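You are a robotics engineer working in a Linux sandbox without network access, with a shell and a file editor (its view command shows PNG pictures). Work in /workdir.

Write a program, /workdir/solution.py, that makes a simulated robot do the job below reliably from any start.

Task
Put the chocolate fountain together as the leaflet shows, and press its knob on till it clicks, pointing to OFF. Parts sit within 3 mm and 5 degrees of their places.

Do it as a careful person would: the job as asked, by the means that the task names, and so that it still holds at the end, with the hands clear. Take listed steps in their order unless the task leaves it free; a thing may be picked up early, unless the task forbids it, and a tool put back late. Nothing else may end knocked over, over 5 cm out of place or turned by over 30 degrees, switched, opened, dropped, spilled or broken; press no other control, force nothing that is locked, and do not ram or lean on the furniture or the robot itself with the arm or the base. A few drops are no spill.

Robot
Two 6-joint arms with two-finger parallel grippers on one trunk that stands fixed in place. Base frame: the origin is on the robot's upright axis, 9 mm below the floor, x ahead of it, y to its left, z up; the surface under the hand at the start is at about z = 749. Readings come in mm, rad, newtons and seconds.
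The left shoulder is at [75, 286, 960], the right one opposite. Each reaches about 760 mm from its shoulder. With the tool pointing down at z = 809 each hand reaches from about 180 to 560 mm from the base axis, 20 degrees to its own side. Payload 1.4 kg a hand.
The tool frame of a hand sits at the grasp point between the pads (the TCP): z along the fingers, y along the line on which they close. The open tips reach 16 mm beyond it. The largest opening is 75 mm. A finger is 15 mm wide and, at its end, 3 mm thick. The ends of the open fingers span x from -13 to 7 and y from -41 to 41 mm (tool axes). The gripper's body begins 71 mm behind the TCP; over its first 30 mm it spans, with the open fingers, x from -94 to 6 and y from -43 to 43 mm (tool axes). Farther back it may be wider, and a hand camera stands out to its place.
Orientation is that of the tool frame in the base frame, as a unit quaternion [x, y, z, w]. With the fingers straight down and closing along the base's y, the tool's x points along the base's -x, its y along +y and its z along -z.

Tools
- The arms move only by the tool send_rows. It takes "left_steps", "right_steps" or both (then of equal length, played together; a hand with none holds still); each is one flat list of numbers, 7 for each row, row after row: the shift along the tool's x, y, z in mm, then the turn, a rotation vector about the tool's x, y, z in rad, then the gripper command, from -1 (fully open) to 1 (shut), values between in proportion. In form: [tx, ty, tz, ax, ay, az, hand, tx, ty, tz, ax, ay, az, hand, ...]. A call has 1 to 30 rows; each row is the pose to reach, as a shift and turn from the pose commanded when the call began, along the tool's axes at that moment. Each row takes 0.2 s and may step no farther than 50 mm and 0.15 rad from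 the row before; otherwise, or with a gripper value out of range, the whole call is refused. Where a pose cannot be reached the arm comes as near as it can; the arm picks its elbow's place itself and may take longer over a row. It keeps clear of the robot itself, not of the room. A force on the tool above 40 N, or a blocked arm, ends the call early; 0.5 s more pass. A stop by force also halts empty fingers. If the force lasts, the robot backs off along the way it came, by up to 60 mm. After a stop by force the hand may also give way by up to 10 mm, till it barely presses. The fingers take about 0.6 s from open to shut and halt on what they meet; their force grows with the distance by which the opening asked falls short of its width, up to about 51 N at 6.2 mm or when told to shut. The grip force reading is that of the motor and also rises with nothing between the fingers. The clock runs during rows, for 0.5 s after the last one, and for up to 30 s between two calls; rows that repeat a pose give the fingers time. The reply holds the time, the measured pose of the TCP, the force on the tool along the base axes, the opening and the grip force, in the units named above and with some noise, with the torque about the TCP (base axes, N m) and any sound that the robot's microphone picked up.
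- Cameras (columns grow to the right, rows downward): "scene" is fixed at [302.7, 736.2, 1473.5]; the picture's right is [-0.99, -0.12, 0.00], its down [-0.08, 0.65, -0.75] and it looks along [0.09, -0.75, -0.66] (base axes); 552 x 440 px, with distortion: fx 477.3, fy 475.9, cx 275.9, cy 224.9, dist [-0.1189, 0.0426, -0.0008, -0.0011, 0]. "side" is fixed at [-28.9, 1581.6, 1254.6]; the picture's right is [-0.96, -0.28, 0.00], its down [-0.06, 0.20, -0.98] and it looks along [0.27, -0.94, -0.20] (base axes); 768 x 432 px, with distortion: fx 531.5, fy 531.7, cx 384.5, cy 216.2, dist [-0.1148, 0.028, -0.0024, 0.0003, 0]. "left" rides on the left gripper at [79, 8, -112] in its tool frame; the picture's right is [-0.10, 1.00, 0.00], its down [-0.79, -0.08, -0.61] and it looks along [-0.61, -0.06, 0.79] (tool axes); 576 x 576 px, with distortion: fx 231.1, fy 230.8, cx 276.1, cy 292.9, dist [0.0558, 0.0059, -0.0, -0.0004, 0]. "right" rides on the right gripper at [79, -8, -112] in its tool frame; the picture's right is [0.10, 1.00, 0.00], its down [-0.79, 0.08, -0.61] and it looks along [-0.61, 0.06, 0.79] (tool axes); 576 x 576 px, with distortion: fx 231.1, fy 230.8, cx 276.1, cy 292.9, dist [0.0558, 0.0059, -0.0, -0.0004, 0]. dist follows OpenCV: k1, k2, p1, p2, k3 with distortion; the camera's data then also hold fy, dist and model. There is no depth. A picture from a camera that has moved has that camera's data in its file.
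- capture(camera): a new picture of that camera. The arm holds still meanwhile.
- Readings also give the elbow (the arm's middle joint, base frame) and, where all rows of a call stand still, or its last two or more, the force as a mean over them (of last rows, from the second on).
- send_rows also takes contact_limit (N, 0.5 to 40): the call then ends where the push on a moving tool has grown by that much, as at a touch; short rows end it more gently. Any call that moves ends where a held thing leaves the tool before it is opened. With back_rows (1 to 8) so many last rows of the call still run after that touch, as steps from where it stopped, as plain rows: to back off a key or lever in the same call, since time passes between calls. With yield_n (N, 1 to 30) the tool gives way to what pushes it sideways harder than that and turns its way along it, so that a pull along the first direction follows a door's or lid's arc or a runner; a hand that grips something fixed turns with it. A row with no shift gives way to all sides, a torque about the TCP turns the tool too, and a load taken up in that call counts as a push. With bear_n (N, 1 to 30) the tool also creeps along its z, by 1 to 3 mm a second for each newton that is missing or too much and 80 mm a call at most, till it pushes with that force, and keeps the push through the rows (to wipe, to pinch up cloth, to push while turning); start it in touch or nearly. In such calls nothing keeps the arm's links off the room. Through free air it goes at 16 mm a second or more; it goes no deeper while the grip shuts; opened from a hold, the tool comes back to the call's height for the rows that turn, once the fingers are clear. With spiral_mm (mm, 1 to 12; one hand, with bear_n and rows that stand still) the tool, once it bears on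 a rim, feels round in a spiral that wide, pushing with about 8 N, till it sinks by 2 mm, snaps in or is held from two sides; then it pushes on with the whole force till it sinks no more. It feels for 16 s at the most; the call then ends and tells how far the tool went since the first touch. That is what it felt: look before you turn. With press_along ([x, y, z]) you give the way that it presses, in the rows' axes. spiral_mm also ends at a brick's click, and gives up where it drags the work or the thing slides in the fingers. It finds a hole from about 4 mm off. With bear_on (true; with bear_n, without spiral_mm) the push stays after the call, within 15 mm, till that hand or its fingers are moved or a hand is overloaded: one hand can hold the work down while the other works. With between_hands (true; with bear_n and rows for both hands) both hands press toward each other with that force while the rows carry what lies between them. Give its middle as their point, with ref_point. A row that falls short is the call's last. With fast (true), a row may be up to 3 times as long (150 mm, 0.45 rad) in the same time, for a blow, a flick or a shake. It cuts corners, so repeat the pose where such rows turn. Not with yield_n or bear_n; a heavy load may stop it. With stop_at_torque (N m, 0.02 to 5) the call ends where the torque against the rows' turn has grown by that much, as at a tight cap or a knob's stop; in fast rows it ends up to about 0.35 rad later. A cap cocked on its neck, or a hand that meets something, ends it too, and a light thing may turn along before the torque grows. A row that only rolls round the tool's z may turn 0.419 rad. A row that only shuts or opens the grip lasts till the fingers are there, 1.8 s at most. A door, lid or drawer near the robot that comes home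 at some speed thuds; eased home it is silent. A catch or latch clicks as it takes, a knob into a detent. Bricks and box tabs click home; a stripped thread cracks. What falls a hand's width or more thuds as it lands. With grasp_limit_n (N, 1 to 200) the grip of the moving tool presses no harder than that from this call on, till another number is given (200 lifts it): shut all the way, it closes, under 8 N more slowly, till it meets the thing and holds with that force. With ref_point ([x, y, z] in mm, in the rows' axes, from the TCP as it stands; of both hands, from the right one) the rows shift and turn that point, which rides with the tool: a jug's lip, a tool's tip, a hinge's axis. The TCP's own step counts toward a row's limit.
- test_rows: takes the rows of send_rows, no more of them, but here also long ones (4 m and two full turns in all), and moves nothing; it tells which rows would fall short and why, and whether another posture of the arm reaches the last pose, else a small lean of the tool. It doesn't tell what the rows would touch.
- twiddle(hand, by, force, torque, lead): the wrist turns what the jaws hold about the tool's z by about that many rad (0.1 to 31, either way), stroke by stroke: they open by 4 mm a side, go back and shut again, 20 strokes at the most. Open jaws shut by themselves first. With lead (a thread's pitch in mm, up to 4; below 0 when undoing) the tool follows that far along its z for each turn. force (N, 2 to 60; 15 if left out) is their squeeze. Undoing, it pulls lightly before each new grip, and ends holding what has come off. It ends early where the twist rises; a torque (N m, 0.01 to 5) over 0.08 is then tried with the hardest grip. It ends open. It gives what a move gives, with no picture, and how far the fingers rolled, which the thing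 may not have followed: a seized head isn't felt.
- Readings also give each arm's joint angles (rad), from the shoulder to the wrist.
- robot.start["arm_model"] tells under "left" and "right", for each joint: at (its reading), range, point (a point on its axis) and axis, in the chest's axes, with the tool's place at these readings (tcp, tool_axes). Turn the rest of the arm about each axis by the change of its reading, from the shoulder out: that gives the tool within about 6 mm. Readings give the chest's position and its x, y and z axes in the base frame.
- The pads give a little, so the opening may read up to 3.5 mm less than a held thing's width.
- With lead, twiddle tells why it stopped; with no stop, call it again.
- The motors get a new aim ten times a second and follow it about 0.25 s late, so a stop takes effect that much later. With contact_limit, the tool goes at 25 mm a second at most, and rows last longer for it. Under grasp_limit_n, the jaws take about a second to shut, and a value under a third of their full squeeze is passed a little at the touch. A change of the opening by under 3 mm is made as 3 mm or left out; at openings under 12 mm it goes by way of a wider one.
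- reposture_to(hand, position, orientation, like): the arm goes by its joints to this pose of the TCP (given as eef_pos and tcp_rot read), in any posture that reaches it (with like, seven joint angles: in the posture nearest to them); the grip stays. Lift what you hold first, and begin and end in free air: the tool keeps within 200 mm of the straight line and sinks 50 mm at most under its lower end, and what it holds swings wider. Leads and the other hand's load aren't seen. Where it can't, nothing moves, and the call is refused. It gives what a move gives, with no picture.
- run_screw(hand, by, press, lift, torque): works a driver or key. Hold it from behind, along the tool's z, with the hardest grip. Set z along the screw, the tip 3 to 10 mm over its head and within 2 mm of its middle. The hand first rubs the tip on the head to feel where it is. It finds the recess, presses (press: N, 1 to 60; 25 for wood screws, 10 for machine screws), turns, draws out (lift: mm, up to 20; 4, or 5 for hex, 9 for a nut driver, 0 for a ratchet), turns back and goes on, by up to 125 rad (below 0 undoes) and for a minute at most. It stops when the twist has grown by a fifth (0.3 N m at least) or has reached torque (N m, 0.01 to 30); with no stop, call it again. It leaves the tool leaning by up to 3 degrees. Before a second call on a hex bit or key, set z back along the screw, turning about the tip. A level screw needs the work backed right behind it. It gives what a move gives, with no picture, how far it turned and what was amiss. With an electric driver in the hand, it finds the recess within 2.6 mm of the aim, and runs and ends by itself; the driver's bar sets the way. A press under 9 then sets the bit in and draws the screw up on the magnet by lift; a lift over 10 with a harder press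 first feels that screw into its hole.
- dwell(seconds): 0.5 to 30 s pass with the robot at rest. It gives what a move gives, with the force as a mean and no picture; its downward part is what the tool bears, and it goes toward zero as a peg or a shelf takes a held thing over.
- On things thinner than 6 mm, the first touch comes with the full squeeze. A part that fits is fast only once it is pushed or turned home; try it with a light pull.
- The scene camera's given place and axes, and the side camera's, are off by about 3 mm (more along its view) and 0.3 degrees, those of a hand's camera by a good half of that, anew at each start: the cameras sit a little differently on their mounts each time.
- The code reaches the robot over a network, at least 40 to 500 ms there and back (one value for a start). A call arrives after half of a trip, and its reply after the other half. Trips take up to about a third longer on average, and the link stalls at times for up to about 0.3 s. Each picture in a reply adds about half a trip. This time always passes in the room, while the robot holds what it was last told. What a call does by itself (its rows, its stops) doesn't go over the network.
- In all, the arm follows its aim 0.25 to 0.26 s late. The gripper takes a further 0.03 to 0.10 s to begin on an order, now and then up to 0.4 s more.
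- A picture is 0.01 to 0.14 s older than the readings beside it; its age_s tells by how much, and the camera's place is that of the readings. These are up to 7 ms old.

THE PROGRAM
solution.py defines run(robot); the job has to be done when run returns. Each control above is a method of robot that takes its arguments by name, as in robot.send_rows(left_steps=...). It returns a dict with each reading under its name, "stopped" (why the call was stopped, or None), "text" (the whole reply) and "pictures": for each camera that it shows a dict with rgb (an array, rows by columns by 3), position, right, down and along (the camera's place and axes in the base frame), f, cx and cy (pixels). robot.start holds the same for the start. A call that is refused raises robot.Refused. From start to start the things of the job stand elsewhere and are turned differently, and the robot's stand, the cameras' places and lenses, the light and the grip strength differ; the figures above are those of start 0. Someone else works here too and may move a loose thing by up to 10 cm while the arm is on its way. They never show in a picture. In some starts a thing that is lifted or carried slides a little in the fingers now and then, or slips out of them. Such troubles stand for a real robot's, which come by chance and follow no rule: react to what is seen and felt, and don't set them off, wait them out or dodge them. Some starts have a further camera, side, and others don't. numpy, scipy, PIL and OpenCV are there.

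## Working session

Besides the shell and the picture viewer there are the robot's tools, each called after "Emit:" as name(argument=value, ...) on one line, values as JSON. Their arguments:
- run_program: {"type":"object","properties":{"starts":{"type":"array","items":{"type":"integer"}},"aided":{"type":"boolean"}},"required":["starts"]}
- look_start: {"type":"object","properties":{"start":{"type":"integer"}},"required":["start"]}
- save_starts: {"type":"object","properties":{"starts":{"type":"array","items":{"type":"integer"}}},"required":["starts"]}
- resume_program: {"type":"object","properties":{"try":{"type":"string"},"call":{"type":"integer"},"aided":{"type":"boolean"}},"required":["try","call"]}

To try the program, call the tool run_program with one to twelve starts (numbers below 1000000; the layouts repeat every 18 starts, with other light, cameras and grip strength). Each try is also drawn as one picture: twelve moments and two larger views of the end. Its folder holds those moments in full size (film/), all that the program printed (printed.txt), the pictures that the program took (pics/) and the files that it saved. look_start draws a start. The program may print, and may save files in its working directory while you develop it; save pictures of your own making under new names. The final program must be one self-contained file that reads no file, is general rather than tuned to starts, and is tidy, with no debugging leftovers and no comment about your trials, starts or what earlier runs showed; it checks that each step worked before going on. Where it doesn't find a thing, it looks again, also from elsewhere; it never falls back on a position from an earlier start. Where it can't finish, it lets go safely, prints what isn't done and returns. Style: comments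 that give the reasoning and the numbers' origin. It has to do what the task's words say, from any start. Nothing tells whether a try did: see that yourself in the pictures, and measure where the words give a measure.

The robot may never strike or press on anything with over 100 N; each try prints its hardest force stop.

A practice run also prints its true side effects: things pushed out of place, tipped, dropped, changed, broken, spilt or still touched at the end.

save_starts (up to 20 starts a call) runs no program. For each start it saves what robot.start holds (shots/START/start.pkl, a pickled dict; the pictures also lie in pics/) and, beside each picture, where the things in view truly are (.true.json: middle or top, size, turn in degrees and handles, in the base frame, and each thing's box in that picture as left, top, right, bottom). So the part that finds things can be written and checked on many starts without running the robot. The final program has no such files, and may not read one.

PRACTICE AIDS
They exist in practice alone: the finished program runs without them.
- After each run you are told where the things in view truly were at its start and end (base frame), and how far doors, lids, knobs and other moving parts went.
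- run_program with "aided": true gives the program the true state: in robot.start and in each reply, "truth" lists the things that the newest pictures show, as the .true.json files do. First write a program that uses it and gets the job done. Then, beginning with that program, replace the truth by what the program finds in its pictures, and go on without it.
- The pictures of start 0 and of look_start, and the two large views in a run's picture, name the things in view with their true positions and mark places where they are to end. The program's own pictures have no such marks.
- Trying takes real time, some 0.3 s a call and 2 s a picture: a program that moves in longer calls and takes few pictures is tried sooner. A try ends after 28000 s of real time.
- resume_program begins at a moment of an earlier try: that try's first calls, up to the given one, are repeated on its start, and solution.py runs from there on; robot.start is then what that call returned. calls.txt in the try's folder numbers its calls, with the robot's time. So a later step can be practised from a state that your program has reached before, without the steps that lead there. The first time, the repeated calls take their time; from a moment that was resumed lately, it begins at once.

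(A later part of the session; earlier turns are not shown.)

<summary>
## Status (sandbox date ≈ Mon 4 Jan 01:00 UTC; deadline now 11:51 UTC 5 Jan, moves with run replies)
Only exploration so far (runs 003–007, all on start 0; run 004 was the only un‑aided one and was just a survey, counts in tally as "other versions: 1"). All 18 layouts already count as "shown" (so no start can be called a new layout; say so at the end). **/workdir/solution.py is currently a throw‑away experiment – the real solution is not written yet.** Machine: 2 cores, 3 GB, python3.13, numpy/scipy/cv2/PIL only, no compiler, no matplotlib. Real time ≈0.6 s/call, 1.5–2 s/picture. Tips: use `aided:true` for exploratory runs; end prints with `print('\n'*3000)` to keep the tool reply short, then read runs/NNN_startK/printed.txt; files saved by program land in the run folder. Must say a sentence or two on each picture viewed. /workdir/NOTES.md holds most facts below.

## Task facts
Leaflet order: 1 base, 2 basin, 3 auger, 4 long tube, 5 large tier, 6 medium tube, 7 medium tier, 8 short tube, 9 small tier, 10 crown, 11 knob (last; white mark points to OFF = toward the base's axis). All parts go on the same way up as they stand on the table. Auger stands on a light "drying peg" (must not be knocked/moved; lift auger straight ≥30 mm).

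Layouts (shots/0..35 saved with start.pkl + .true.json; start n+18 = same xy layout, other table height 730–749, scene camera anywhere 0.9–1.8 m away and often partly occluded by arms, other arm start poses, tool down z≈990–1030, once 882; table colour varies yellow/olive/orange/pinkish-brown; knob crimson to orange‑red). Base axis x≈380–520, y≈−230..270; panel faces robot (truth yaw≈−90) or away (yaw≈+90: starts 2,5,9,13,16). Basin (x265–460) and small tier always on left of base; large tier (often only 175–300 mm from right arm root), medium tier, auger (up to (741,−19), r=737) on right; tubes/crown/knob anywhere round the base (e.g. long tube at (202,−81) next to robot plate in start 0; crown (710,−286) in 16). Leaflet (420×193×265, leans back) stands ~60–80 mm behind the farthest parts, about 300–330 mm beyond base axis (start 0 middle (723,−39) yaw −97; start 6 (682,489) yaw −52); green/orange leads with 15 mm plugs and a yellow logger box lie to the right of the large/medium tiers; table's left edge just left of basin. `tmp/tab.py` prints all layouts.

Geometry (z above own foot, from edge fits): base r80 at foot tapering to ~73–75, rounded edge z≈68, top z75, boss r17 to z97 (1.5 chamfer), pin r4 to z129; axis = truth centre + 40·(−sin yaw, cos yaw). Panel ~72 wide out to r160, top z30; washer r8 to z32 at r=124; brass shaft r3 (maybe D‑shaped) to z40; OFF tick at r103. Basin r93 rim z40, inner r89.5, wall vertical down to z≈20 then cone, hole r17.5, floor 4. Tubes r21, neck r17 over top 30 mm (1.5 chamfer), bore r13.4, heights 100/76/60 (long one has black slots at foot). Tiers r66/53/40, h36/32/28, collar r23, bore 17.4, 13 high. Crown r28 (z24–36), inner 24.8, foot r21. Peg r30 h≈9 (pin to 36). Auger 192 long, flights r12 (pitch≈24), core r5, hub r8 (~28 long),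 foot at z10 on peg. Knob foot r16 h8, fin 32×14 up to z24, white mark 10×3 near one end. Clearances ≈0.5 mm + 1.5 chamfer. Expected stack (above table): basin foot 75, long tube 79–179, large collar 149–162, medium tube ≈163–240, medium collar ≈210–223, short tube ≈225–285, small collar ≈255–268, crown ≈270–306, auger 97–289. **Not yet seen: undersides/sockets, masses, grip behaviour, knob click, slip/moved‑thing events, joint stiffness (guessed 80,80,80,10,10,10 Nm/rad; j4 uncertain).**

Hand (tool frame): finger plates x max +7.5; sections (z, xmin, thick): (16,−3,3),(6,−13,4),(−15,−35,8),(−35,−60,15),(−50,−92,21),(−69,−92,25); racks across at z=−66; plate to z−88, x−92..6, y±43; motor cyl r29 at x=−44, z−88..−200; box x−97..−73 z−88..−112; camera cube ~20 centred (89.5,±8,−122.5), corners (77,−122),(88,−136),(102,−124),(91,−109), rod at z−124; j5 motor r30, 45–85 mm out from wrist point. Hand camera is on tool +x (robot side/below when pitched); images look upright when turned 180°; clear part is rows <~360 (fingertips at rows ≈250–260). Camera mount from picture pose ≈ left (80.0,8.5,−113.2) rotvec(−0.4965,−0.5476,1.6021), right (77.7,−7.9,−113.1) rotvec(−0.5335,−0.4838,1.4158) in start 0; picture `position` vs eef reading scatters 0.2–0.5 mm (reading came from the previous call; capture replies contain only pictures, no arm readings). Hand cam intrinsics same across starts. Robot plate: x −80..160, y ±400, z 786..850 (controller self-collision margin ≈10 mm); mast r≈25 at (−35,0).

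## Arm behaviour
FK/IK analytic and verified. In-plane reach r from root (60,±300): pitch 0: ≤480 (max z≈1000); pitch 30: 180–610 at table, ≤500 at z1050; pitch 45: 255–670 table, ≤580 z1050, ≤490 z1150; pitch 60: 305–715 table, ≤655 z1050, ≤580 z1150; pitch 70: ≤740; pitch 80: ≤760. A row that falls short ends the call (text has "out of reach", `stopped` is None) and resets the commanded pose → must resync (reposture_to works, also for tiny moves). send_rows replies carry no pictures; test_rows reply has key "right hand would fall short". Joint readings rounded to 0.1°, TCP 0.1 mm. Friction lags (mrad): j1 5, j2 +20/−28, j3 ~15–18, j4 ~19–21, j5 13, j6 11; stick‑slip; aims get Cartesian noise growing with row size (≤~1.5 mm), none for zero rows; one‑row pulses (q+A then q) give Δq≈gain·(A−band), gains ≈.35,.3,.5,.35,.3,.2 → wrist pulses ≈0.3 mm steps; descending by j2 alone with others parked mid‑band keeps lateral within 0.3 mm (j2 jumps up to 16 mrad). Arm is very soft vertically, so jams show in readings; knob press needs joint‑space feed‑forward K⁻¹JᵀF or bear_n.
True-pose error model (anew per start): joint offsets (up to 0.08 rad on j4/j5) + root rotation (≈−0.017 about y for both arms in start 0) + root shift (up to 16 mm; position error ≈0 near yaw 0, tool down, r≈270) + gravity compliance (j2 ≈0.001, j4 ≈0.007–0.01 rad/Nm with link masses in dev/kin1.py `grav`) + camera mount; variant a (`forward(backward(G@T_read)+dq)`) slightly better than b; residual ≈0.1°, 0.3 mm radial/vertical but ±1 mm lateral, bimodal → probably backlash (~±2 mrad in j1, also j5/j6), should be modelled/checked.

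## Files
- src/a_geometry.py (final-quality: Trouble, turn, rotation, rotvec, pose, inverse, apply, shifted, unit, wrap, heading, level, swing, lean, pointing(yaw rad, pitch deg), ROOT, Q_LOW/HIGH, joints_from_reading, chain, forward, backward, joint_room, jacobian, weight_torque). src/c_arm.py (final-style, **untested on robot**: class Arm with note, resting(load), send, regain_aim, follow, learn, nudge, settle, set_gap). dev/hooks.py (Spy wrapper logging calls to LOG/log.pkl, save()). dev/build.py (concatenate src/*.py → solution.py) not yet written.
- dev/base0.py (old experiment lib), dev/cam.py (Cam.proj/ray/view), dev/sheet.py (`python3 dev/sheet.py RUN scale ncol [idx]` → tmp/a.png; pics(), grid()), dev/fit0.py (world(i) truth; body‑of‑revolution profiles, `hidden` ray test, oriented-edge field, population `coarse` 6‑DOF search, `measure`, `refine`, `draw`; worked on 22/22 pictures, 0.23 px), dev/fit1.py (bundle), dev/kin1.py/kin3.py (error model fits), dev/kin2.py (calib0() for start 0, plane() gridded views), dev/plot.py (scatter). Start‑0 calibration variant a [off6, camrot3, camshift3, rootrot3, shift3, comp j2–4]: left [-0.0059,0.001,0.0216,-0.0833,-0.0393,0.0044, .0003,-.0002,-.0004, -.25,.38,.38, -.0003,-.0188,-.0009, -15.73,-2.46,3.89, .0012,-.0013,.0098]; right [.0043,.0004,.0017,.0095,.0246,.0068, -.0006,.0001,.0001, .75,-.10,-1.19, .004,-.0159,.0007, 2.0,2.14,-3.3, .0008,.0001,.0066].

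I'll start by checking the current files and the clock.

```bash
cd /workdir && ls -la . src dev tmp runs | head -120
```

```text
.:
total 48
drwxr-xr-x  9 agent agent 4096 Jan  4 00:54 .
drwxr-xr-x 22 root  root  4096 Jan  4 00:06 ..
drwxr-xr-x  2 agent agent 4096 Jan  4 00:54 dev
drwxr-xr-x  2 agent agent 4096 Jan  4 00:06 pics
drwxr-xr-x  8 agent agent 4096 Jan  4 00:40 runs
drwxr-xr-x 38 agent agent 4096 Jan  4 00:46 shots
-rw-r--r--  1 agent agent 6262 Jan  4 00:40 solution.py
drwxr-xr-x  2 agent agent 4096 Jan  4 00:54 src
drwxr-xr-x  3 agent agent 4096 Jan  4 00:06 start0
drwxr-xr-x  2 agent agent 4096 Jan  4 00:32 tmp

dev:
total 56
drwxr-xr-x 2 agent agent 4096 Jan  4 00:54 .
drwxr-xr-x 9 agent agent 4096 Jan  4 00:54 ..
-rw-r--r-- 1 agent agent 4692 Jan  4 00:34 base0.py
-rw-r--r-- 1 agent agent 1437 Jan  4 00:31 cam.py
-rw-r--r-- 1 agent agent 7997 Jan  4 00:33 fit0.py
-rw-r--r-- 1 agent agent 2320 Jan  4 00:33 fit1.py
-rw-r--r-- 1 agent agent  855 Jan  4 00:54 hooks.py
-rw-r--r-- 1 agent agent 1921 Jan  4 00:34 kin1.py
-rw-r--r-- 1 agent agent 2903 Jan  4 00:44 kin2.py
-rw-r--r-- 1 agent agent 1390 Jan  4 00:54 kin3.py
-rw-r--r-- 1 agent agent  791 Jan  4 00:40 plot.py
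-rw-r--r-- 1 agent agent 1139 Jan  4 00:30 sheet.py

runs:
total 32
drwxr-xr-x 8 agent agent 4096 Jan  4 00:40 .
drwxr-xr-x 9 agent agent 4096 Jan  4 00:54 ..
drwxr-xr-x 3 agent agent 4096 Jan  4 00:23 002_start5
drwxr-xr-x 4 agent agent 4096 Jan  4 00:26 003_start0
drwxr-xr-x 4 agent agent 4096 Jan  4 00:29 004_start0
drwxr-xr-x 4 agent agent 4096 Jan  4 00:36 005_start0
drwxr-xr-x 4 agent agent 4096 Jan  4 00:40 006_start0
drwxr-xr-x 4 agent agent 4096 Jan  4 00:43 007_start0

src:
total 24
drwxr-xr-x 2 agent agent 4096 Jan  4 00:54 .
drwxr-xr-x 9 agent agent 4096 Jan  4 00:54 ..
-rw-r--r-- 1 agent agent 5535 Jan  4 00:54 a_geometry.py
-rw-r--r-- 1 agent agent 7235 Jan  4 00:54 c_arm.py

tmp:
total 10152
drwxr-xr-x 2 agent agent    4096 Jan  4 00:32 .
drwxr-xr-x 9 agent agent    4096 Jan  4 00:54 ..
-rw-r--r-- 1 agent agent 1529793 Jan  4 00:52 a.png
-rw-r--r-- 1 agent agent 1283532 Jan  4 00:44 b.png
-rw-r--r-- 1 agent agent     953 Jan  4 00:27 k.py
-rw-r--r-- 1 agent agent   58851 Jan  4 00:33 poses004.pkl
-rw-r--r-- 1 agent agent 3697012 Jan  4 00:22 scenes0.png
-rw-r--r-- 1 agent agent 3797981 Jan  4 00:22 scenes1.png
-rw-r--r-- 1 agent agent     964 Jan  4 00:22 tab.py
```

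```bash
cd /workdir && cat src/a_geometry.py && cat src/c_arm.py && cat dev/hooks.py
```

```text
import cv2
import numpy as np
from scipy.spatial import ConvexHull
from scipy.spatial.transform import Rotation

UP = np.array([0.0, 0.0, 1.0])
SIDES = ("left", "right")
OTHER = {"left": "right", "right": "left"}


class Trouble(Exception):
    """A step did not work out; the caller looks again and decides what to do."""


# ---------------------------------------------------------------- poses (4 x 4, mm and rad)

def turn(axis, angle):
    """Rotation about x, y or z (axis 0, 1, 2); angle may be an array."""
    angle = np.asarray(angle, float)
    R = np.zeros(angle.shape + (3, 3))
    i, j = (axis + 1) % 3, (axis + 2) % 3
    R[..., axis, axis] = 1
    R[..., i, i] = R[..., j, j] = np.cos(angle)
    R[..., j, i] = np.sin(angle)
    R[..., i, j] = -R[..., j, i]
    return R


def rotation(vector):
    return Rotation.from_rotvec(vector).as_matrix()


def rotvec(R):
    return Rotation.from_matrix(R).as_rotvec()


def pose(p=(0, 0, 0), R=np.eye(3)):
    p = np.asarray(p, float)
    T = np.zeros(np.broadcast_shapes(p.shape[:-1], R.shape[:-2]) + (4, 4))
    T[..., :3, :3], T[..., :3, 3], T[..., 3, 3] = R, p, 1
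    return T


def inverse(T):
    R = np.swapaxes(T[..., :3, :3], -1, -2)
    return pose(-(R @ T[..., :3, 3:])[..., 0], R)


def apply(T, points):
    """Points (n, 3) or (3,) through one pose, or (n, 3) through k poses to (k, n, 3)."""
    points = np.asarray(points, float)
    if T.ndim == 2:
        return points @ T[:3, :3].T + T[:3, 3]
    return points @ np.swapaxes(T[:, :3, :3], 1, 2) + T[:, None, :3, 3]


def shifted(T, by):
    return pose(by) @ T


def unit(v):
    return v / (np.linalg.norm(v, axis=-1, keepdims=True) + 1e-12)


def wrap(angle):
    return (angle + np.pi) % (2 * np.pi) - np.pi


def heading(v):
    return np.arctan2(v[1], v[0])


def level(angle):
    return np.array([np.cos(angle), np.sin(angle), 0.0])


def swing(a, b):
    """The least rotation that takes direction a to direction b."""
    axis = np.cross(a, b)
    return rotation(unit(axis) * np.arctan2(np.linalg.norm(axis), a @ b))


def lean(T):
    """Degrees between a pose's z axis and the vertical."""
    return np.degrees(np.arccos(np.clip(T[2, 2], -1, 1)))


def pointing(yaw, pitch):
    """Tool axes with the fingers raised by pitch degrees from straight down, toward heading yaw."""
    return turn(2, yaw) @ turn(1, np.pi - np.radians(pitch))


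# ---------------------------------------------------------------- the arm
# Lengths and ranges are those of robot.start["arm_model"]. Joints are taken as (yaw, shoulder,
# elbow, wrist pitch, wrist yaw, roll) in the right arm's sense; the left arm reads mirrored.

ROOT = {"left": np.array([60.0, 300.0, 960.0]), "right": np.array([60.0, -300.0, 960.0])}
SHOULDER, UPPER_ARM, FOREARM, WRIST = 20.0, 264.0, 252.24, 74.0
FOREARM_BEND = 0.2402
WRIST_TO_TCP = np.array([44.0, 0.0, 166.3])
Q_LOW = np.array([-2.5, -1.536, 0.42, -1.536, -1.536, -2.059])  # the elbow stays short of straight
Q_HIGH = np.array([2.5, 2.059, 3.054, 1.536, 1.536, 2.059])


def joints_from_reading(side, angles):
    s = -1 if side == "left" else 1
    return np.array([s * angles[0], angles[1], angles[3], angles[4],
                     s * (angles[5] - np.pi / 2), s * angles[6]])


def chain(side, q):
    """A point on each joint's axis, the axes and the tool's pose, for joints q (..., 6)."""
    Z = turn(2, q[..., 0])
    out, across = Z[..., 0], Z[..., 1]
    upper = q[..., 1:2]
    fore = upper + q[..., 2:3] - FOREARM_BEND
    hand = upper + q[..., 2:3] + q[..., 3:4]
    points = [ROOT[side] + 0 * out, ROOT[side] + SHOULDER * out]
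    for length, angle in ((UPPER_ARM, upper), (FOREARM, fore), (WRIST, hand)):
        points.append(points[-1] + length * (np.sin(angle) * out + np.cos(angle) * UP))
    W = Z @ turn(1, hand[..., 0])
    R = W @ turn(0, q[..., 4]) @ turn(2, q[..., 5])
    axes = [Z[..., 2], across, across, across, W[..., 0], R[..., 2]]
    return np.stack(points + points[-1:], -2), np.stack(axes, -2), pose(points[-1] + R @ WRIST_TO_TCP, R)


def forward(side, q):
    return chain(side, q)[2]


def backward(side, T):
    """Joints for tool poses (..., 4, 4), elbow up. Beyond reach the elbow comes out straight."""
    w = T[..., :3, 3] - T[..., :3, :3] @ WRIST_TO_TCP - ROOT[side]
    yaw = np.arctan2(w[..., 1], w[..., 0])
    M = turn(2, -yaw) @ T[..., :3, :3]
    hand = (np.arctan2(M[..., 0, 2], M[..., 2, 2]) + 1) % (2 * np.pi) - 1
    r = np.hypot(w[..., 0], w[..., 1]) - SHOULDER - WRIST * np.sin(hand)
    z = w[..., 2] - WRIST * np.cos(hand)
    bend = np.arccos(np.clip((r * r + z * z - UPPER_ARM ** 2 - FOREARM ** 2) / (2 * UPPER_ARM * FOREARM), -1, 1))
    upper = np.arctan2(r, z) - np.arctan2(FOREARM * np.sin(bend), UPPER_ARM + FOREARM * np.cos(bend))
    elbow = bend + FOREARM_BEND
    return np.stack([yaw, upper, elbow, hand - upper - elbow, -np.arcsin(np.clip(M[..., 1, 2], -1, 1)),
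                     np.arctan2(M[..., 1, 0], M[..., 1, 1])], -1)


def joint_room(q):
    """How far (rad) the joint nearest to its limit is from it; below zero is out of reach."""
    return np.minimum(q - Q_LOW, Q_HIGH - q).min(-1)


def jacobian(side, q, point):
    """6 x 6: shift (mm) of a point that rides with the tool, and the tool's turn, for each rad."""
    points, axes, _ = chain(side, q)
    return np.vstack([np.cross(axes, point - points).T, axes.T])


def weight_torque(points, axes, kg, where):
    """N m that a mass puts on each joint."""
    return -9.81e-3 * kg * np.cross(axes, where[..., None, :] - points)[..., 2]


# ---------------------------------------------------------------- driving a soft arm with friction

class Arm:
    """One arm, driven joint by joint in the frame of its own readings.

    A joint stays where it is until its aim is farther off than friction over stiffness. So a move
    leads each joint's aim by that lag, and ends with the aims put back on the joints, where
    nothing creeps. The lags are learnt as the arm moves.
    """

    STIFFNESS = np.array([80.0, 80.0, 80.0, 10.0, 10.0, 10.0])  # N m/rad: torque read over aim error
    LAG = np.array([0.005, 0.022, 0.015, 0.019, 0.013, 0.011])  # rad: aim less reading in slow sweeps
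    PULSE_GAIN = np.array([0.35, 0.35, 0.5, 0.35, 0.3, 0.22])  # share of a one-row pulse that is followed

    def __init__(self, robot, side):
        self.robot, self.side = robot, side
        self.note(robot.start)
        self.aim = self.q.copy()
        self.grip = -1.0
        self.lag = {1: self.LAG.copy(), -1: self.LAG.copy()}
        self.load = (0.0, np.zeros(3))  # kg, and where in the tool frame

    def note(self, reply):
        """Joint readings are rounded to 0.1 degree, the TCP's to 0.1 mm: let the TCP refine them."""
        side = self.side
        self.reply = reply
        q = joints_from_reading(side, reply[side + "_joint angles"])
        T = forward(side, q)
        R = Rotation.from_quat(reply[side + "_tcp_rot"]).as_matrix()
        miss = np.r_[reply[side + "_eef_pos"] - T[:3, 3], rotvec(R @ T[:3, :3].T)]
        scale = np.array([0.06] * 3 + [0.0006] * 3)
        J = jacobian(side, q, T[:3, 3]) / scale[:, None]
        self.q = q + np.linalg.solve(J.T @ J + np.eye(6) / 0.0006 ** 2, J.T @ (miss / scale))
        self.gap = reply[side + "_finger_gap"]
        self.force = np.array(reply[side + "_wrist_force"])

    def resting(self, q):
        """The aim under which joints at q feel no pull: q, plus what the load weighs down."""
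        points, axes, T = chain(self.side, q)
        kg, where = self.load
        return q - weight_torque(points, axes, kg, T[..., :3, :3] @ where + T[..., :3, 3]) / self.STIFFNESS

    def leading(self, way):
        return np.where(way > 0, self.lag[1], self.lag[-1]) * way

    def send(self, aims, **options):
        """Plays joint aims as rows, split where a step is over a row's 50 mm or 0.15 rad."""
        rows, last = [], self.aim
        for aim in np.clip(aims, Q_LOW + 0.005, Q_HIGH - 0.005):
            step = inverse(forward(self.side, last)) @ forward(self.side, aim)
            n = int(max(np.linalg.norm(step[:3, 3]) / 46, np.linalg.norm(rotvec(step[:3, :3])) / 0.13)) + 1
            rows += [last + (aim - last) * (k + 1) / n for k in range(n)]
            last = aim
        while rows:
            steps = inverse(forward(self.side, self.aim)) @ forward(self.side, np.array(rows[:30]))
            turns = rotvec(steps[:, :3, :3])
            wide = np.nonzero(np.linalg.norm(turns, axis=1) > 1.5)[0]  # rotation vectors stretch beyond
            n = wide[0] if len(wide) else len(steps)
            flat = np.c_[steps[:n, :3, 3], turns[:n], np.full(n, self.grip)].ravel().tolist()
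            self.note(self.robot.send_rows(**{self.side + "_steps": flat}, **options))
            self.aim, rows = rows[n - 1], rows[n:]
            if self.reply["stopped"] or "out of reach" in self.reply["text"]:
                why = self.reply["stopped"] or "out of reach"
                self.regain_aim()
                raise Trouble(f"the {self.side} arm was stopped: {why}")

    def regain_aim(self):
        """A call that ends early leaves the aim unknown; only reposture_to sets it outright."""
        for rise in (0, 8, 20, 40):
            self.aim = backward(self.side, shifted(forward(self.side, self.resting(self.q)), rise * UP))
            T = forward(self.side, self.aim)
            try:
                self.note(self.robot.reposture_to(
                    hand=self.side, position=T[:3, 3].tolist(), like=self.reply[self.side + "_joint angles"],
                    orientation=Rotation.from_matrix(T[:3, :3]).as_quat().tolist()))
                return
            except self.robot.Refused:
                self.aim = self.resting(self.q)

    def follow(self, path):
        """Takes the joints along path (one row each) and leaves them at rest at its end."""
        path = np.vstack([self.q, path])
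        steps = np.diff(path, axis=0)
        # A joint with next to no way left to go is not led: it would only jump past its place.
        travel = np.abs(steps).sum(0)
        way = np.sign(steps) * (travel > 0.003)
        aims = self.resting(path[1:]) + self.leading(way)
        self.send(np.vstack([aims, aims[-1], aims[-1], self.resting(path[-1])]))
        steady = np.abs(steps[-3:].sum(0)) > 0.012
        self.learn(way[-1] * steady, 0.3 * np.clip((path[-1] - self.q) * way[-1], -0.01, 0.01))

    def learn(self, way, more):
        for sign, lag in self.lag.items():
            lag[:] = np.clip(lag + more * (way == sign), 0.1 * self.LAG, 2.5 * self.LAG)

    def nudge(self, by):
        """Small joint steps. Below 6 mrad a pulse of one row is used: a held aim would overshoot."""
        way, before = np.sign(by), self.q
        pulsed = np.abs(by) < 0.006
        rest, end = self.resting(before), self.resting(before + by)
        pushed = rest + self.leading(way) + np.where(pulsed, by / self.PULSE_GAIN + 0.002 * way, by)
        held = [np.where(pulsed, rest, pushed)] * (0 if pulsed.all() else 3)
        self.send(held + [pushed, end])
        self.learn(way, 0.5 * np.clip((before + by - self.q) * way, -0.005, 0.005))

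    def settle(self, goal, point, across=0.5, upright=1.0, angle=0.012, tries=12):
        """Nudges until point (tool frame) is where joints goal put it, within so many mm and rad.

        The big joints step by a millimetre or more, the wrist by a third of that. So each round
        takes the finest set of joints that can do the job within the angle allowed.
        """
        want = forward(self.side, goal)
        allowed = np.array([across, across, upright, angle, angle, 2 * angle])
        for attempt in range(tries + 1):
            T = forward(self.side, self.q)
            miss = np.r_[apply(want, point) - apply(T, point), rotvec(want[:3, :3] @ T[:3, :3].T)] / allowed
            if self.worst(miss) < 1 or attempt == tries:
                return self.worst(miss) < 1
            J = jacobian(self.side, self.q, apply(T, point)) / allowed[:, None]
            for joints in ([4], [3], [3, 4], [3, 4, 5], [0, 3, 4, 5], [2, 3, 4, 5], [0, 2, 3, 4, 5],
                           [1, 3, 4, 5], [0, 1, 3, 4, 5], [0, 1, 2, 3, 4, 5]):
                A = J[:, joints]
                by = np.zeros(6)
                by[joints] = np.linalg.solve(A.T @ A + np.eye(len(joints)) / 0.05 ** 2, A.T @ miss)
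                if self.worst(miss - J @ by) < 0.65:
                    break
            self.nudge(by * (np.abs(by) > 0.0006))

    @staticmethod
    def worst(miss):
        return max(np.hypot(*miss[:2]), abs(miss[2]), np.hypot(*miss[3:5]), abs(miss[5]))

    def set_gap(self, mm, **options):
        self.grip = float(np.clip(1 - mm / 37.5, -1, 1))
        self.send([self.aim] * 2, **options)


# ======== dev hooks
import pickle, time
np.set_printoptions(precision=2,suppress=True,linewidth=170)
LOG=[]
class Spy:
    def __init__(s,r): s.r=r;s.start=r.start;s.Refused=r.Refused;s.n=0;s.last=r.start;LOG.append(('start',r.start))
    def __getattr__(s,name):
        def f(**kw):
            s.n+=1;out=getattr(s.r,name)(**kw)
            if name=='capture': LOG.append(('cap',kw['camera'],out,s.n))
            elif name!='test_rows':
                LOG.append(('go',name,kw,s.n,out));s.last=out
                extra=[l for l in out['text'].split('\n') if not l.startswith(('left_','right_','chest','clock')) and 'joints allow' not in l and 'mean' not in l]
                if extra or out['stopped']: print('   [call',s.n,name,extra,out['stopped'],']')
            return out
        return f
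def save(): pickle.dump(LOG,open('log.pkl','wb'))
```

```bash
cd /workdir && cat dev/fit0.py && cat dev/cam.py && cat dev/sheet.py
```

```text
import sys;sys.path.insert(0,'/workdir/dev')
from base0 import *;from cam import *;from sheet import *
from scipy.ndimage import map_coordinates
from scipy.optimize import least_squares
import json,glob
DIM=dict(bR=73,bH2=68,bH=72,oR=16,oH=97,pR=4,aRi=89,aHole=17.5,aF=3.5,aW=18,aRb=75,nR=16.8,nRi=13.3,sL=70,sM=46,sS=30,cR=23,cRi=17.3,cH=13,kRi=25,kR=21,kH=24,pegH=9,nC=1.5)
def profiles(d):
    P={}
    # (r,z,use as edge)
    P['base']=[(80,0,0),(d['bR'],d['bH2'],0),(d['oR'],d['bH'],1),(d['oR'],d['oH']-1.5,1),(d['oR']-1.5,d['oH'],0),(d['pR'],d['oH'],0),(d['pR'],129,1),(0,129,0)]
    P['basin']=[(d['aHole'],0,1),(d['aRb'],0,0),(93,d['aW'],1),(93,40,1),(d['aRi'],40,1),(d['aRi'],d['aW']+1,0),(d['aRb']-1,d['aF'],0),(d['aHole'],d['aF'],1),(d['aHole'],0,0)]
    for n,h,s in [('tL',100,'sL'),('tM',76,'sM'),('tS',60,'sS')]:
        P[n]=[(21,0,0),(21,d[s],1),(d['nR'],d[s],1),(d['nR'],h-d['nC'],1),(d['nR']-1.5,h,0),(d['nRi'],h,1),(d['nRi'],0,0)]
    for n,r,h in [('TL',66,36),('TM',53,32),('TS',40,28)]:
        P[n]=[(r,0,1),(d['cR'],h-d['cH'],1),(d['cR'],h,1),(d['cRi'],h,1),(d['cRi'],0,0)]
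    P['cr']=[(d['kR'],0,0),(d['kR'],d['kH']-6,0),(28,d['kH'],1),(28,36,1),(d['kRi'],36,1),(d['kRi'],d['kH'],0),(0,d['kH'],0)]
    P['peg']=[(30,0,0),(30,d['pegH'],1),(9,d['pegH'],0),(13,200,0)]
    return P
NAMES={'fountain base':'base','fountain basin':'basin','long column tube':'tL','medium column tube':'tM','short column tube':'tS','large fountain tier':'TL','medium fountain tier':'TM','small fountain tier':'TS','fountain crown':'cr','drying peg':'peg','fountain knob':'knob'}
def world(i):
    W={}
    for f in glob.glob(f'/workdir/shots/{i}/pics/*.true.json'):
        for t in json.load(open(f))['things']:
            if t['name'] in NAMES:
                c=np.array(t['centre']);c[2]=t['foot_top_z'][0]
                if t['name']=='fountain base':
                    e=np.array([-np.sin(D(t['yaw'])),np.cos(D(t['yaw'])),0]);c=c+40*e;W['panel']=c-120*e;W['yaw']=t['yaw']
                if t['name']=='fountain knob': W['kyaw']=t['yaw']
                W[NAMES[t['name']]]=c
    return W
def hidden(X,eye,prof):
    """X, eye in the part's frame"""
    d=eye-X;L=np.linalg.norm(d,axis=1);d=d/L[:,None];h=np.zeros(len(X),bool)
    for (r0,z0,_),(r1,z1,_) in zip(prof,prof[1:]):
        if abs(z1-z0)<1e-6:
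            t=(z0-X[:,2])/np.where(abs(d[:,2])<1e-9,1e-9,d[:,2]);r=np.hypot(X[:,0]+t*d[:,0],X[:,1]+t*d[:,1])
            h|=(t>0.3)&(t<L)&(r>min(r0,r1))&(r<max(r0,r1))
        else:
            k=(r1-r0)/(z1-z0);e=r0+k*(X[:,2]-z0);f=k*d[:,2]
            a=d[:,0]**2+d[:,1]**2-f*f;b=X[:,0]*d[:,0]+X[:,1]*d[:,1]-e*f;c=X[:,0]**2+X[:,1]**2-e*e
            q=b*b-a*c;s=np.sqrt(np.maximum(q,0));a=np.where(abs(a)<1e-9,1e-9,a)
            for t in((-b+s)/a,(-b-s)/a):
                z=X[:,2]+t*d[:,2];h|=(q>1e-3)&(t>0.3)&(t<L)&(z>=min(z0,z1))&(z<=max(z0,z1))
    return h
def samples(cam,W,P):
    """list of (name, vertex index, fraction to next, angle, is silhouette)"""
    out=[]
    for n,pr in P.items():
        e=cam.p-W[n];dist=np.linalg.norm(e);S=[]
        for i,(r,z,u) in enumerate(pr):
            if u:
                m=int(np.clip(2*np.pi*r*cam.K[0,0]/dist/4,8,70))
                S+=[(i,0,a,0) for a in np.arange(m)*2*np.pi/m]
            if i+1<len(pr) and pr[i+1][0]==r and pr[i+1][1]>z+8 and np.hypot(*e[:2])>r:
                m=int(np.clip((pr[i+1][1]-z)*cam.K[0,0]/dist/5*np.hypot(*e[:2])/dist,0,10))
                for sg in(-1,1): S+=[(i,(k+.5)/m,np.arctan2(e[1],e[0])+sg*np.arccos(r/np.hypot(*e[:2])),1) for k in range(m)]
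        S=np.array(S);X=pts(S,pr)+W[n]
        Y=(X-cam.p)@cam.R;uv=cam.proj(X);H,Wd=cam.rgb.shape[:2]
        ok=(Y[:,2]>0.45*np.linalg.norm(Y,axis=1))&(uv[:,0]>4)&(uv[:,1]>4)&(uv[:,0]<Wd-5)&(uv[:,1]<H-5)
        for m,q in P.items(): ok&=~hidden(X-W[m],cam.p-W[m],q)
        if cam.mask is not None: ok&=cam.mask[np.clip(uv[:,1],0,H-1).astype(int),np.clip(uv[:,0],0,Wd-1).astype(int)]==0
        if ok.sum()>3: out.append((n,S[ok]))
    return out
def pts(S,pr):
    pr=np.array(pr+pr[-1:],float);i=S[:,0].astype(int);v=pr[i]*(1-S[:,1:2])+pr[i+1]*S[:,1:2]
    return np.c_[v[:,0]*np.cos(S[:,2]),v[:,0]*np.sin(S[:,2]),v[:,1]]
def allpts(SS,W,P):
    X=np.vstack([pts(S,P[n])+W[n] for n,S in SS]);S=np.vstack([S for n,S in SS])
    T=np.where(S[:,3:4]>0,[0,0,1.],np.c_[-np.sin(S[:,2]),np.cos(S[:,2]),0*S[:,2]])
    return X,T
def normals(cam,X,T):
    uv=cam.proj(X);t=cam.proj(X+0.1*T)-uv;t/=np.linalg.norm(t,axis=1)[:,None]+1e-12
    return uv,np.c_[-t[:,1],t[:,0]]
def prep(p):
    c=Cam(p);c.name=p['cam'];c.p0=c.p.copy();c.R0=c.R.copy();c.pic=p
    c.im=cv2.GaussianBlur(np.sqrt(p['rgb'].astype(np.float32)/255),(0,0),0.6)
    c.mask=None
    if c.name in('left','right'):
        c.mask=np.zeros((576,576),np.uint8)
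        poly={'left':[[(222,258),(222,400),(95,390)],[(328,250),(342,250),(470,370),(330,400)]],'right':[[(220,250),(208,250),(78,375),(215,400)]  ,[(328,260),(342,260),(450,380),(328,400)]]}[c.name]
        for q in poly: cv2.fillPoly(c.mask,[np.array(q)],1)
        c.mask[362:]=1
    return c
def orient(c,sig):
    im=cv2.GaussianBlur(c.im,(0,0),0.7);gx=cv2.Sobel(im,-1,1,0)/8;gy=cv2.Sobel(im,-1,0,1)/8
    a=(gx*gx).sum(2);b=(gy*gy).sum(2);d=(gx*gy).sum(2);t=a+b+0.025**2
    return cv2.GaussianBlur(np.dstack([(a-b)/t,2*d/t]),(0,0),sig)
def coarse(c,W,P):
    c.p,c.R=c.p0.copy(),c.R0.copy()
    X,T=allpts(samples(c,W,P),W,P);uv,n=normals(c,X,T);w=np.c_[n[:,0]**2-n[:,1]**2,2*n[:,0]*n[:,1]]
    rng=np.random.default_rng(0);piv=c.p0+c.R0@[0,0,137.]
    pop=rng.normal(size=(3000,6))*[.045,.045,.045,4,4,4]
    sel=rng.permutation(len(X))[:300];X=X[sel];w=w[sel]
    for it,sig in enumerate([4,3,2.5,2,1.5,1,0.7]):
        O=orient(c,sig);Rm=Rot.from_rotvec(pop[:,:3]).as_matrix()
        Y=np.einsum('kni,kij->knj',X[None]-piv-pop[:,None,3:],Rm)+piv
        u=c.proj(Y).astype(np.float32);s=(cv2.remap(O,u[...,0],u[...,1],cv2.INTER_LINEAR)*w).sum(2).mean(1)
        top=pop[np.argsort(-s)[:30]];pop=np.vstack([top,top[rng.integers(0,30,1000)]+rng.normal(size=(1000,6))*np.array([.015,.015,.015,2.5,2.5,2.5])*0.72**it])
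    Rm=rv(top[0,:3]);c.R=Rm@c.R0;c.p=piv+Rm@(c.p0-piv)+top[0,3:];return s.max()
def measure(c,uv,n,rad):
    t=np.arange(-rad-1,rad+1.01,0.25);q=(uv[:,None]+t[None,:,None]*n[:,None]).astype(np.float32);tg=np.c_[n[:,1],-n[:,0]].astype(np.float32)[:,None]
    v=sum(cv2.remap(c.im,(q+k*tg)[...,0],(q+k*tg)[...,1],cv2.INTER_CUBIC) for k in(-1,0,1))/3
    g=np.linalg.norm(v[:,4:]-v[:,:-4],axis=2);t=t[2:-2]
    pk=(g[:,1:-1]>=g[:,2:])&(g[:,1:-1]>g[:,:-2]);sc=np.where(pk,np.minimum(g[:,1:-1],0.08)*np.exp(-0.5*(t[1:-1]/(0.6*rad))**2),0)
    k=sc.argmax(1)+1;i=np.arange(len(k));a,b,d=g[i,k-1],g[i,k],g[i,k+1]
    off=t[k]+0.25*np.clip(0.5*(a-d)/(a-2*b+d-1e-9),-1,1);w=np.where(sc.max(1)>0,np.clip((b-0.015)/0.05,0,1),0)
    return uv+off[:,None]*n,w
def refine(c,W,P,rads=(3,2,1.5)):
    for rad in rads:
        SS=samples(c,W,P);X,T=allpts(SS,W,P);uv,n=normals(c,X,T);m,w=measure(c,uv,n,rad);p,R=c.p.copy(),c.R.copy()
        def f(x):
            c.p=p+x[3:];c.R=rv(x[:3]*0.01)@R;return ((c.proj(X)-m)*n).sum(1)*w
        s=least_squares(f,np.zeros(6),loss='cauchy',f_scale=0.5);r=f(s.x)
    c.obs=(SS,m,n,w);c.cov=np.linalg.inv(s.jac.T@s.jac+1e-9*np.eye(6));return np.median(abs(r[w>.5])),(w>.5).sum()
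def draw(c,W,P,sc=2):
    im=cv2.resize(c.rgb[:,:,::-1],None,fx=sc,fy=sc,interpolation=cv2.INTER_CUBIC)
    X,T=allpts(samples(c,W,P),W,P)
    for u in c.proj(X): cv2.circle(im,tuple(np.round(((u+.5)*sc-.5)*8).astype(int)),8,(255,0,255),-1,cv2.LINE_AA,3)
    return im[:int(380*sc)][::-1,::-1] if c.mask is not None else im
if __name__=='__main__':
    W=world(0);P=profiles(DIM);C=[prep(p) for p in pics('004')[:22]]
    for k,c in enumerate(C): print(k,coarse(c,W,P),refine(c,W,P),np.degrees(lg(c.R@c.R0.T)),c.p+c.R@[0,0,137]-c.p0-c.R0@[0,0,137])
    grid([draw(C[k],W,P,1.6) for k in(0,4,9,16)],2)
    pickle.dump([(c.p,c.R) for c in C],open('/workdir/tmp/poses004.pkl','wb'))
import numpy as np,cv2
from scipy.spatial.transform import Rotation as Rot
class Cam:
    def __init__(s,p):
        s.K=np.array([[p['f'],0,p['cx']],[0,p['fy'],p['cy']],[0,0,1]]);s.d=np.array(p['dist'],float)
        s.p=np.array(p['position'],float);s.R=Rot.from_matrix(np.stack([p['right'],p['down'],p['along']],1)).as_matrix();s.rgb=p['rgb']
    def proj(s,X):
        Y=(np.asarray(X,float)-s.p)@s.R;z=np.maximum(Y[...,2],1e-3);x=Y[...,0]/z;y=Y[...,1]/z;r=x*x+y*y;k1,k2,p1,p2,k3=s.d
        g=1+r*(k1+r*(k2+r*k3))
        return np.stack([(x*g+2*p1*x*y+p2*(r+2*x*x))*s.K[0,0]+s.K[0,2],(y*g+p1*(r+2*y*y)+2*p2*x*y)*s.K[1,1]+s.K[1,2]],-1)
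    def ray(s,uv):
        x=cv2.undistortPoints(np.array(uv,float).reshape(-1,1,2),s.K,s.d)[:,0];return np.c_[x,np.ones(len(x))]@s.R.T
    def view(s,c,half,n=400,flat=False,gridmm=None):
        """picture resampled on the vertical plane through c that faces the camera (or on the level plane)"""
        c=np.array(c,float);d=c-s.p
        if flat==1: u=np.array([0,-1.,0]);v=np.array([-1.,0,0])
        elif flat==2: u=np.cross(d,[0,0,1]);u/=np.linalg.norm(u);v=np.cross(d,u);v/=np.linalg.norm(v)
        else: u=np.cross(d,[0,0,1]);u/=np.linalg.norm(u);v=np.array([0,0,-1.])
        a=(np.arange(n)-(n-1)/2)*2*half/n
        uv=s.proj(c+a[None,:,None]*u+a[:,None,None]*v).astype(np.float32)
        return cv2.remap(np.ascontiguousarray(s.rgb[:,:,::-1]),uv[...,0],uv[...,1],cv2.INTER_CUBIC)
import pickle,cv2,numpy as np,sys
def pics(run):
    import glob
    L=pickle.load(open(glob.glob(f'/workdir/runs/{run}*/log.pkl')[0],'rb'))
    out=[];last=None
    for e in L:
        if e[0]=='go': last=e[4]
        if e[0]=='cap':
            p=dict(e[2]['pictures'][e[1]]);p['cam']=e[1];p['read']=last;p['truth']=e[2].get('truth');out.append(p)
    return out
def grid(ims,n,path='/workdir/tmp/a.png'):
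    h=max(i.shape[0] for i in ims);w=max(i.shape[1] for i in ims)
    ims=[cv2.copyMakeBorder(i,0,h-i.shape[0],0,w-i.shape[1],0) for i in ims]
    while len(ims)%n: ims.append(ims[0]*0)
    cv2.imwrite(path,np.vstack([np.hstack(ims[i:i+n]) for i in range(0,len(ims),n)]))
def up(p,k,sc=1,rows=400):
    im=p['rgb'][:,:,::-1]
    if p['cam'] in('left','right'): im=im[:rows][::-1,::-1]
    im=cv2.resize(im,None,fx=sc,fy=sc,interpolation=cv2.INTER_CUBIC if sc>1 else cv2.INTER_AREA)
    cv2.putText(im,str(k),(5,25),0,0.8,(0,0,255),2);return im
if __name__=='__main__':
    P=pics(sys.argv[1]);sc=float(sys.argv[2]);n=int(sys.argv[3])
    idx=[int(a) for a in sys.argv[4:]] or range(len(P))
    grid([up(P[k],k,sc) for k in idx],n)
```

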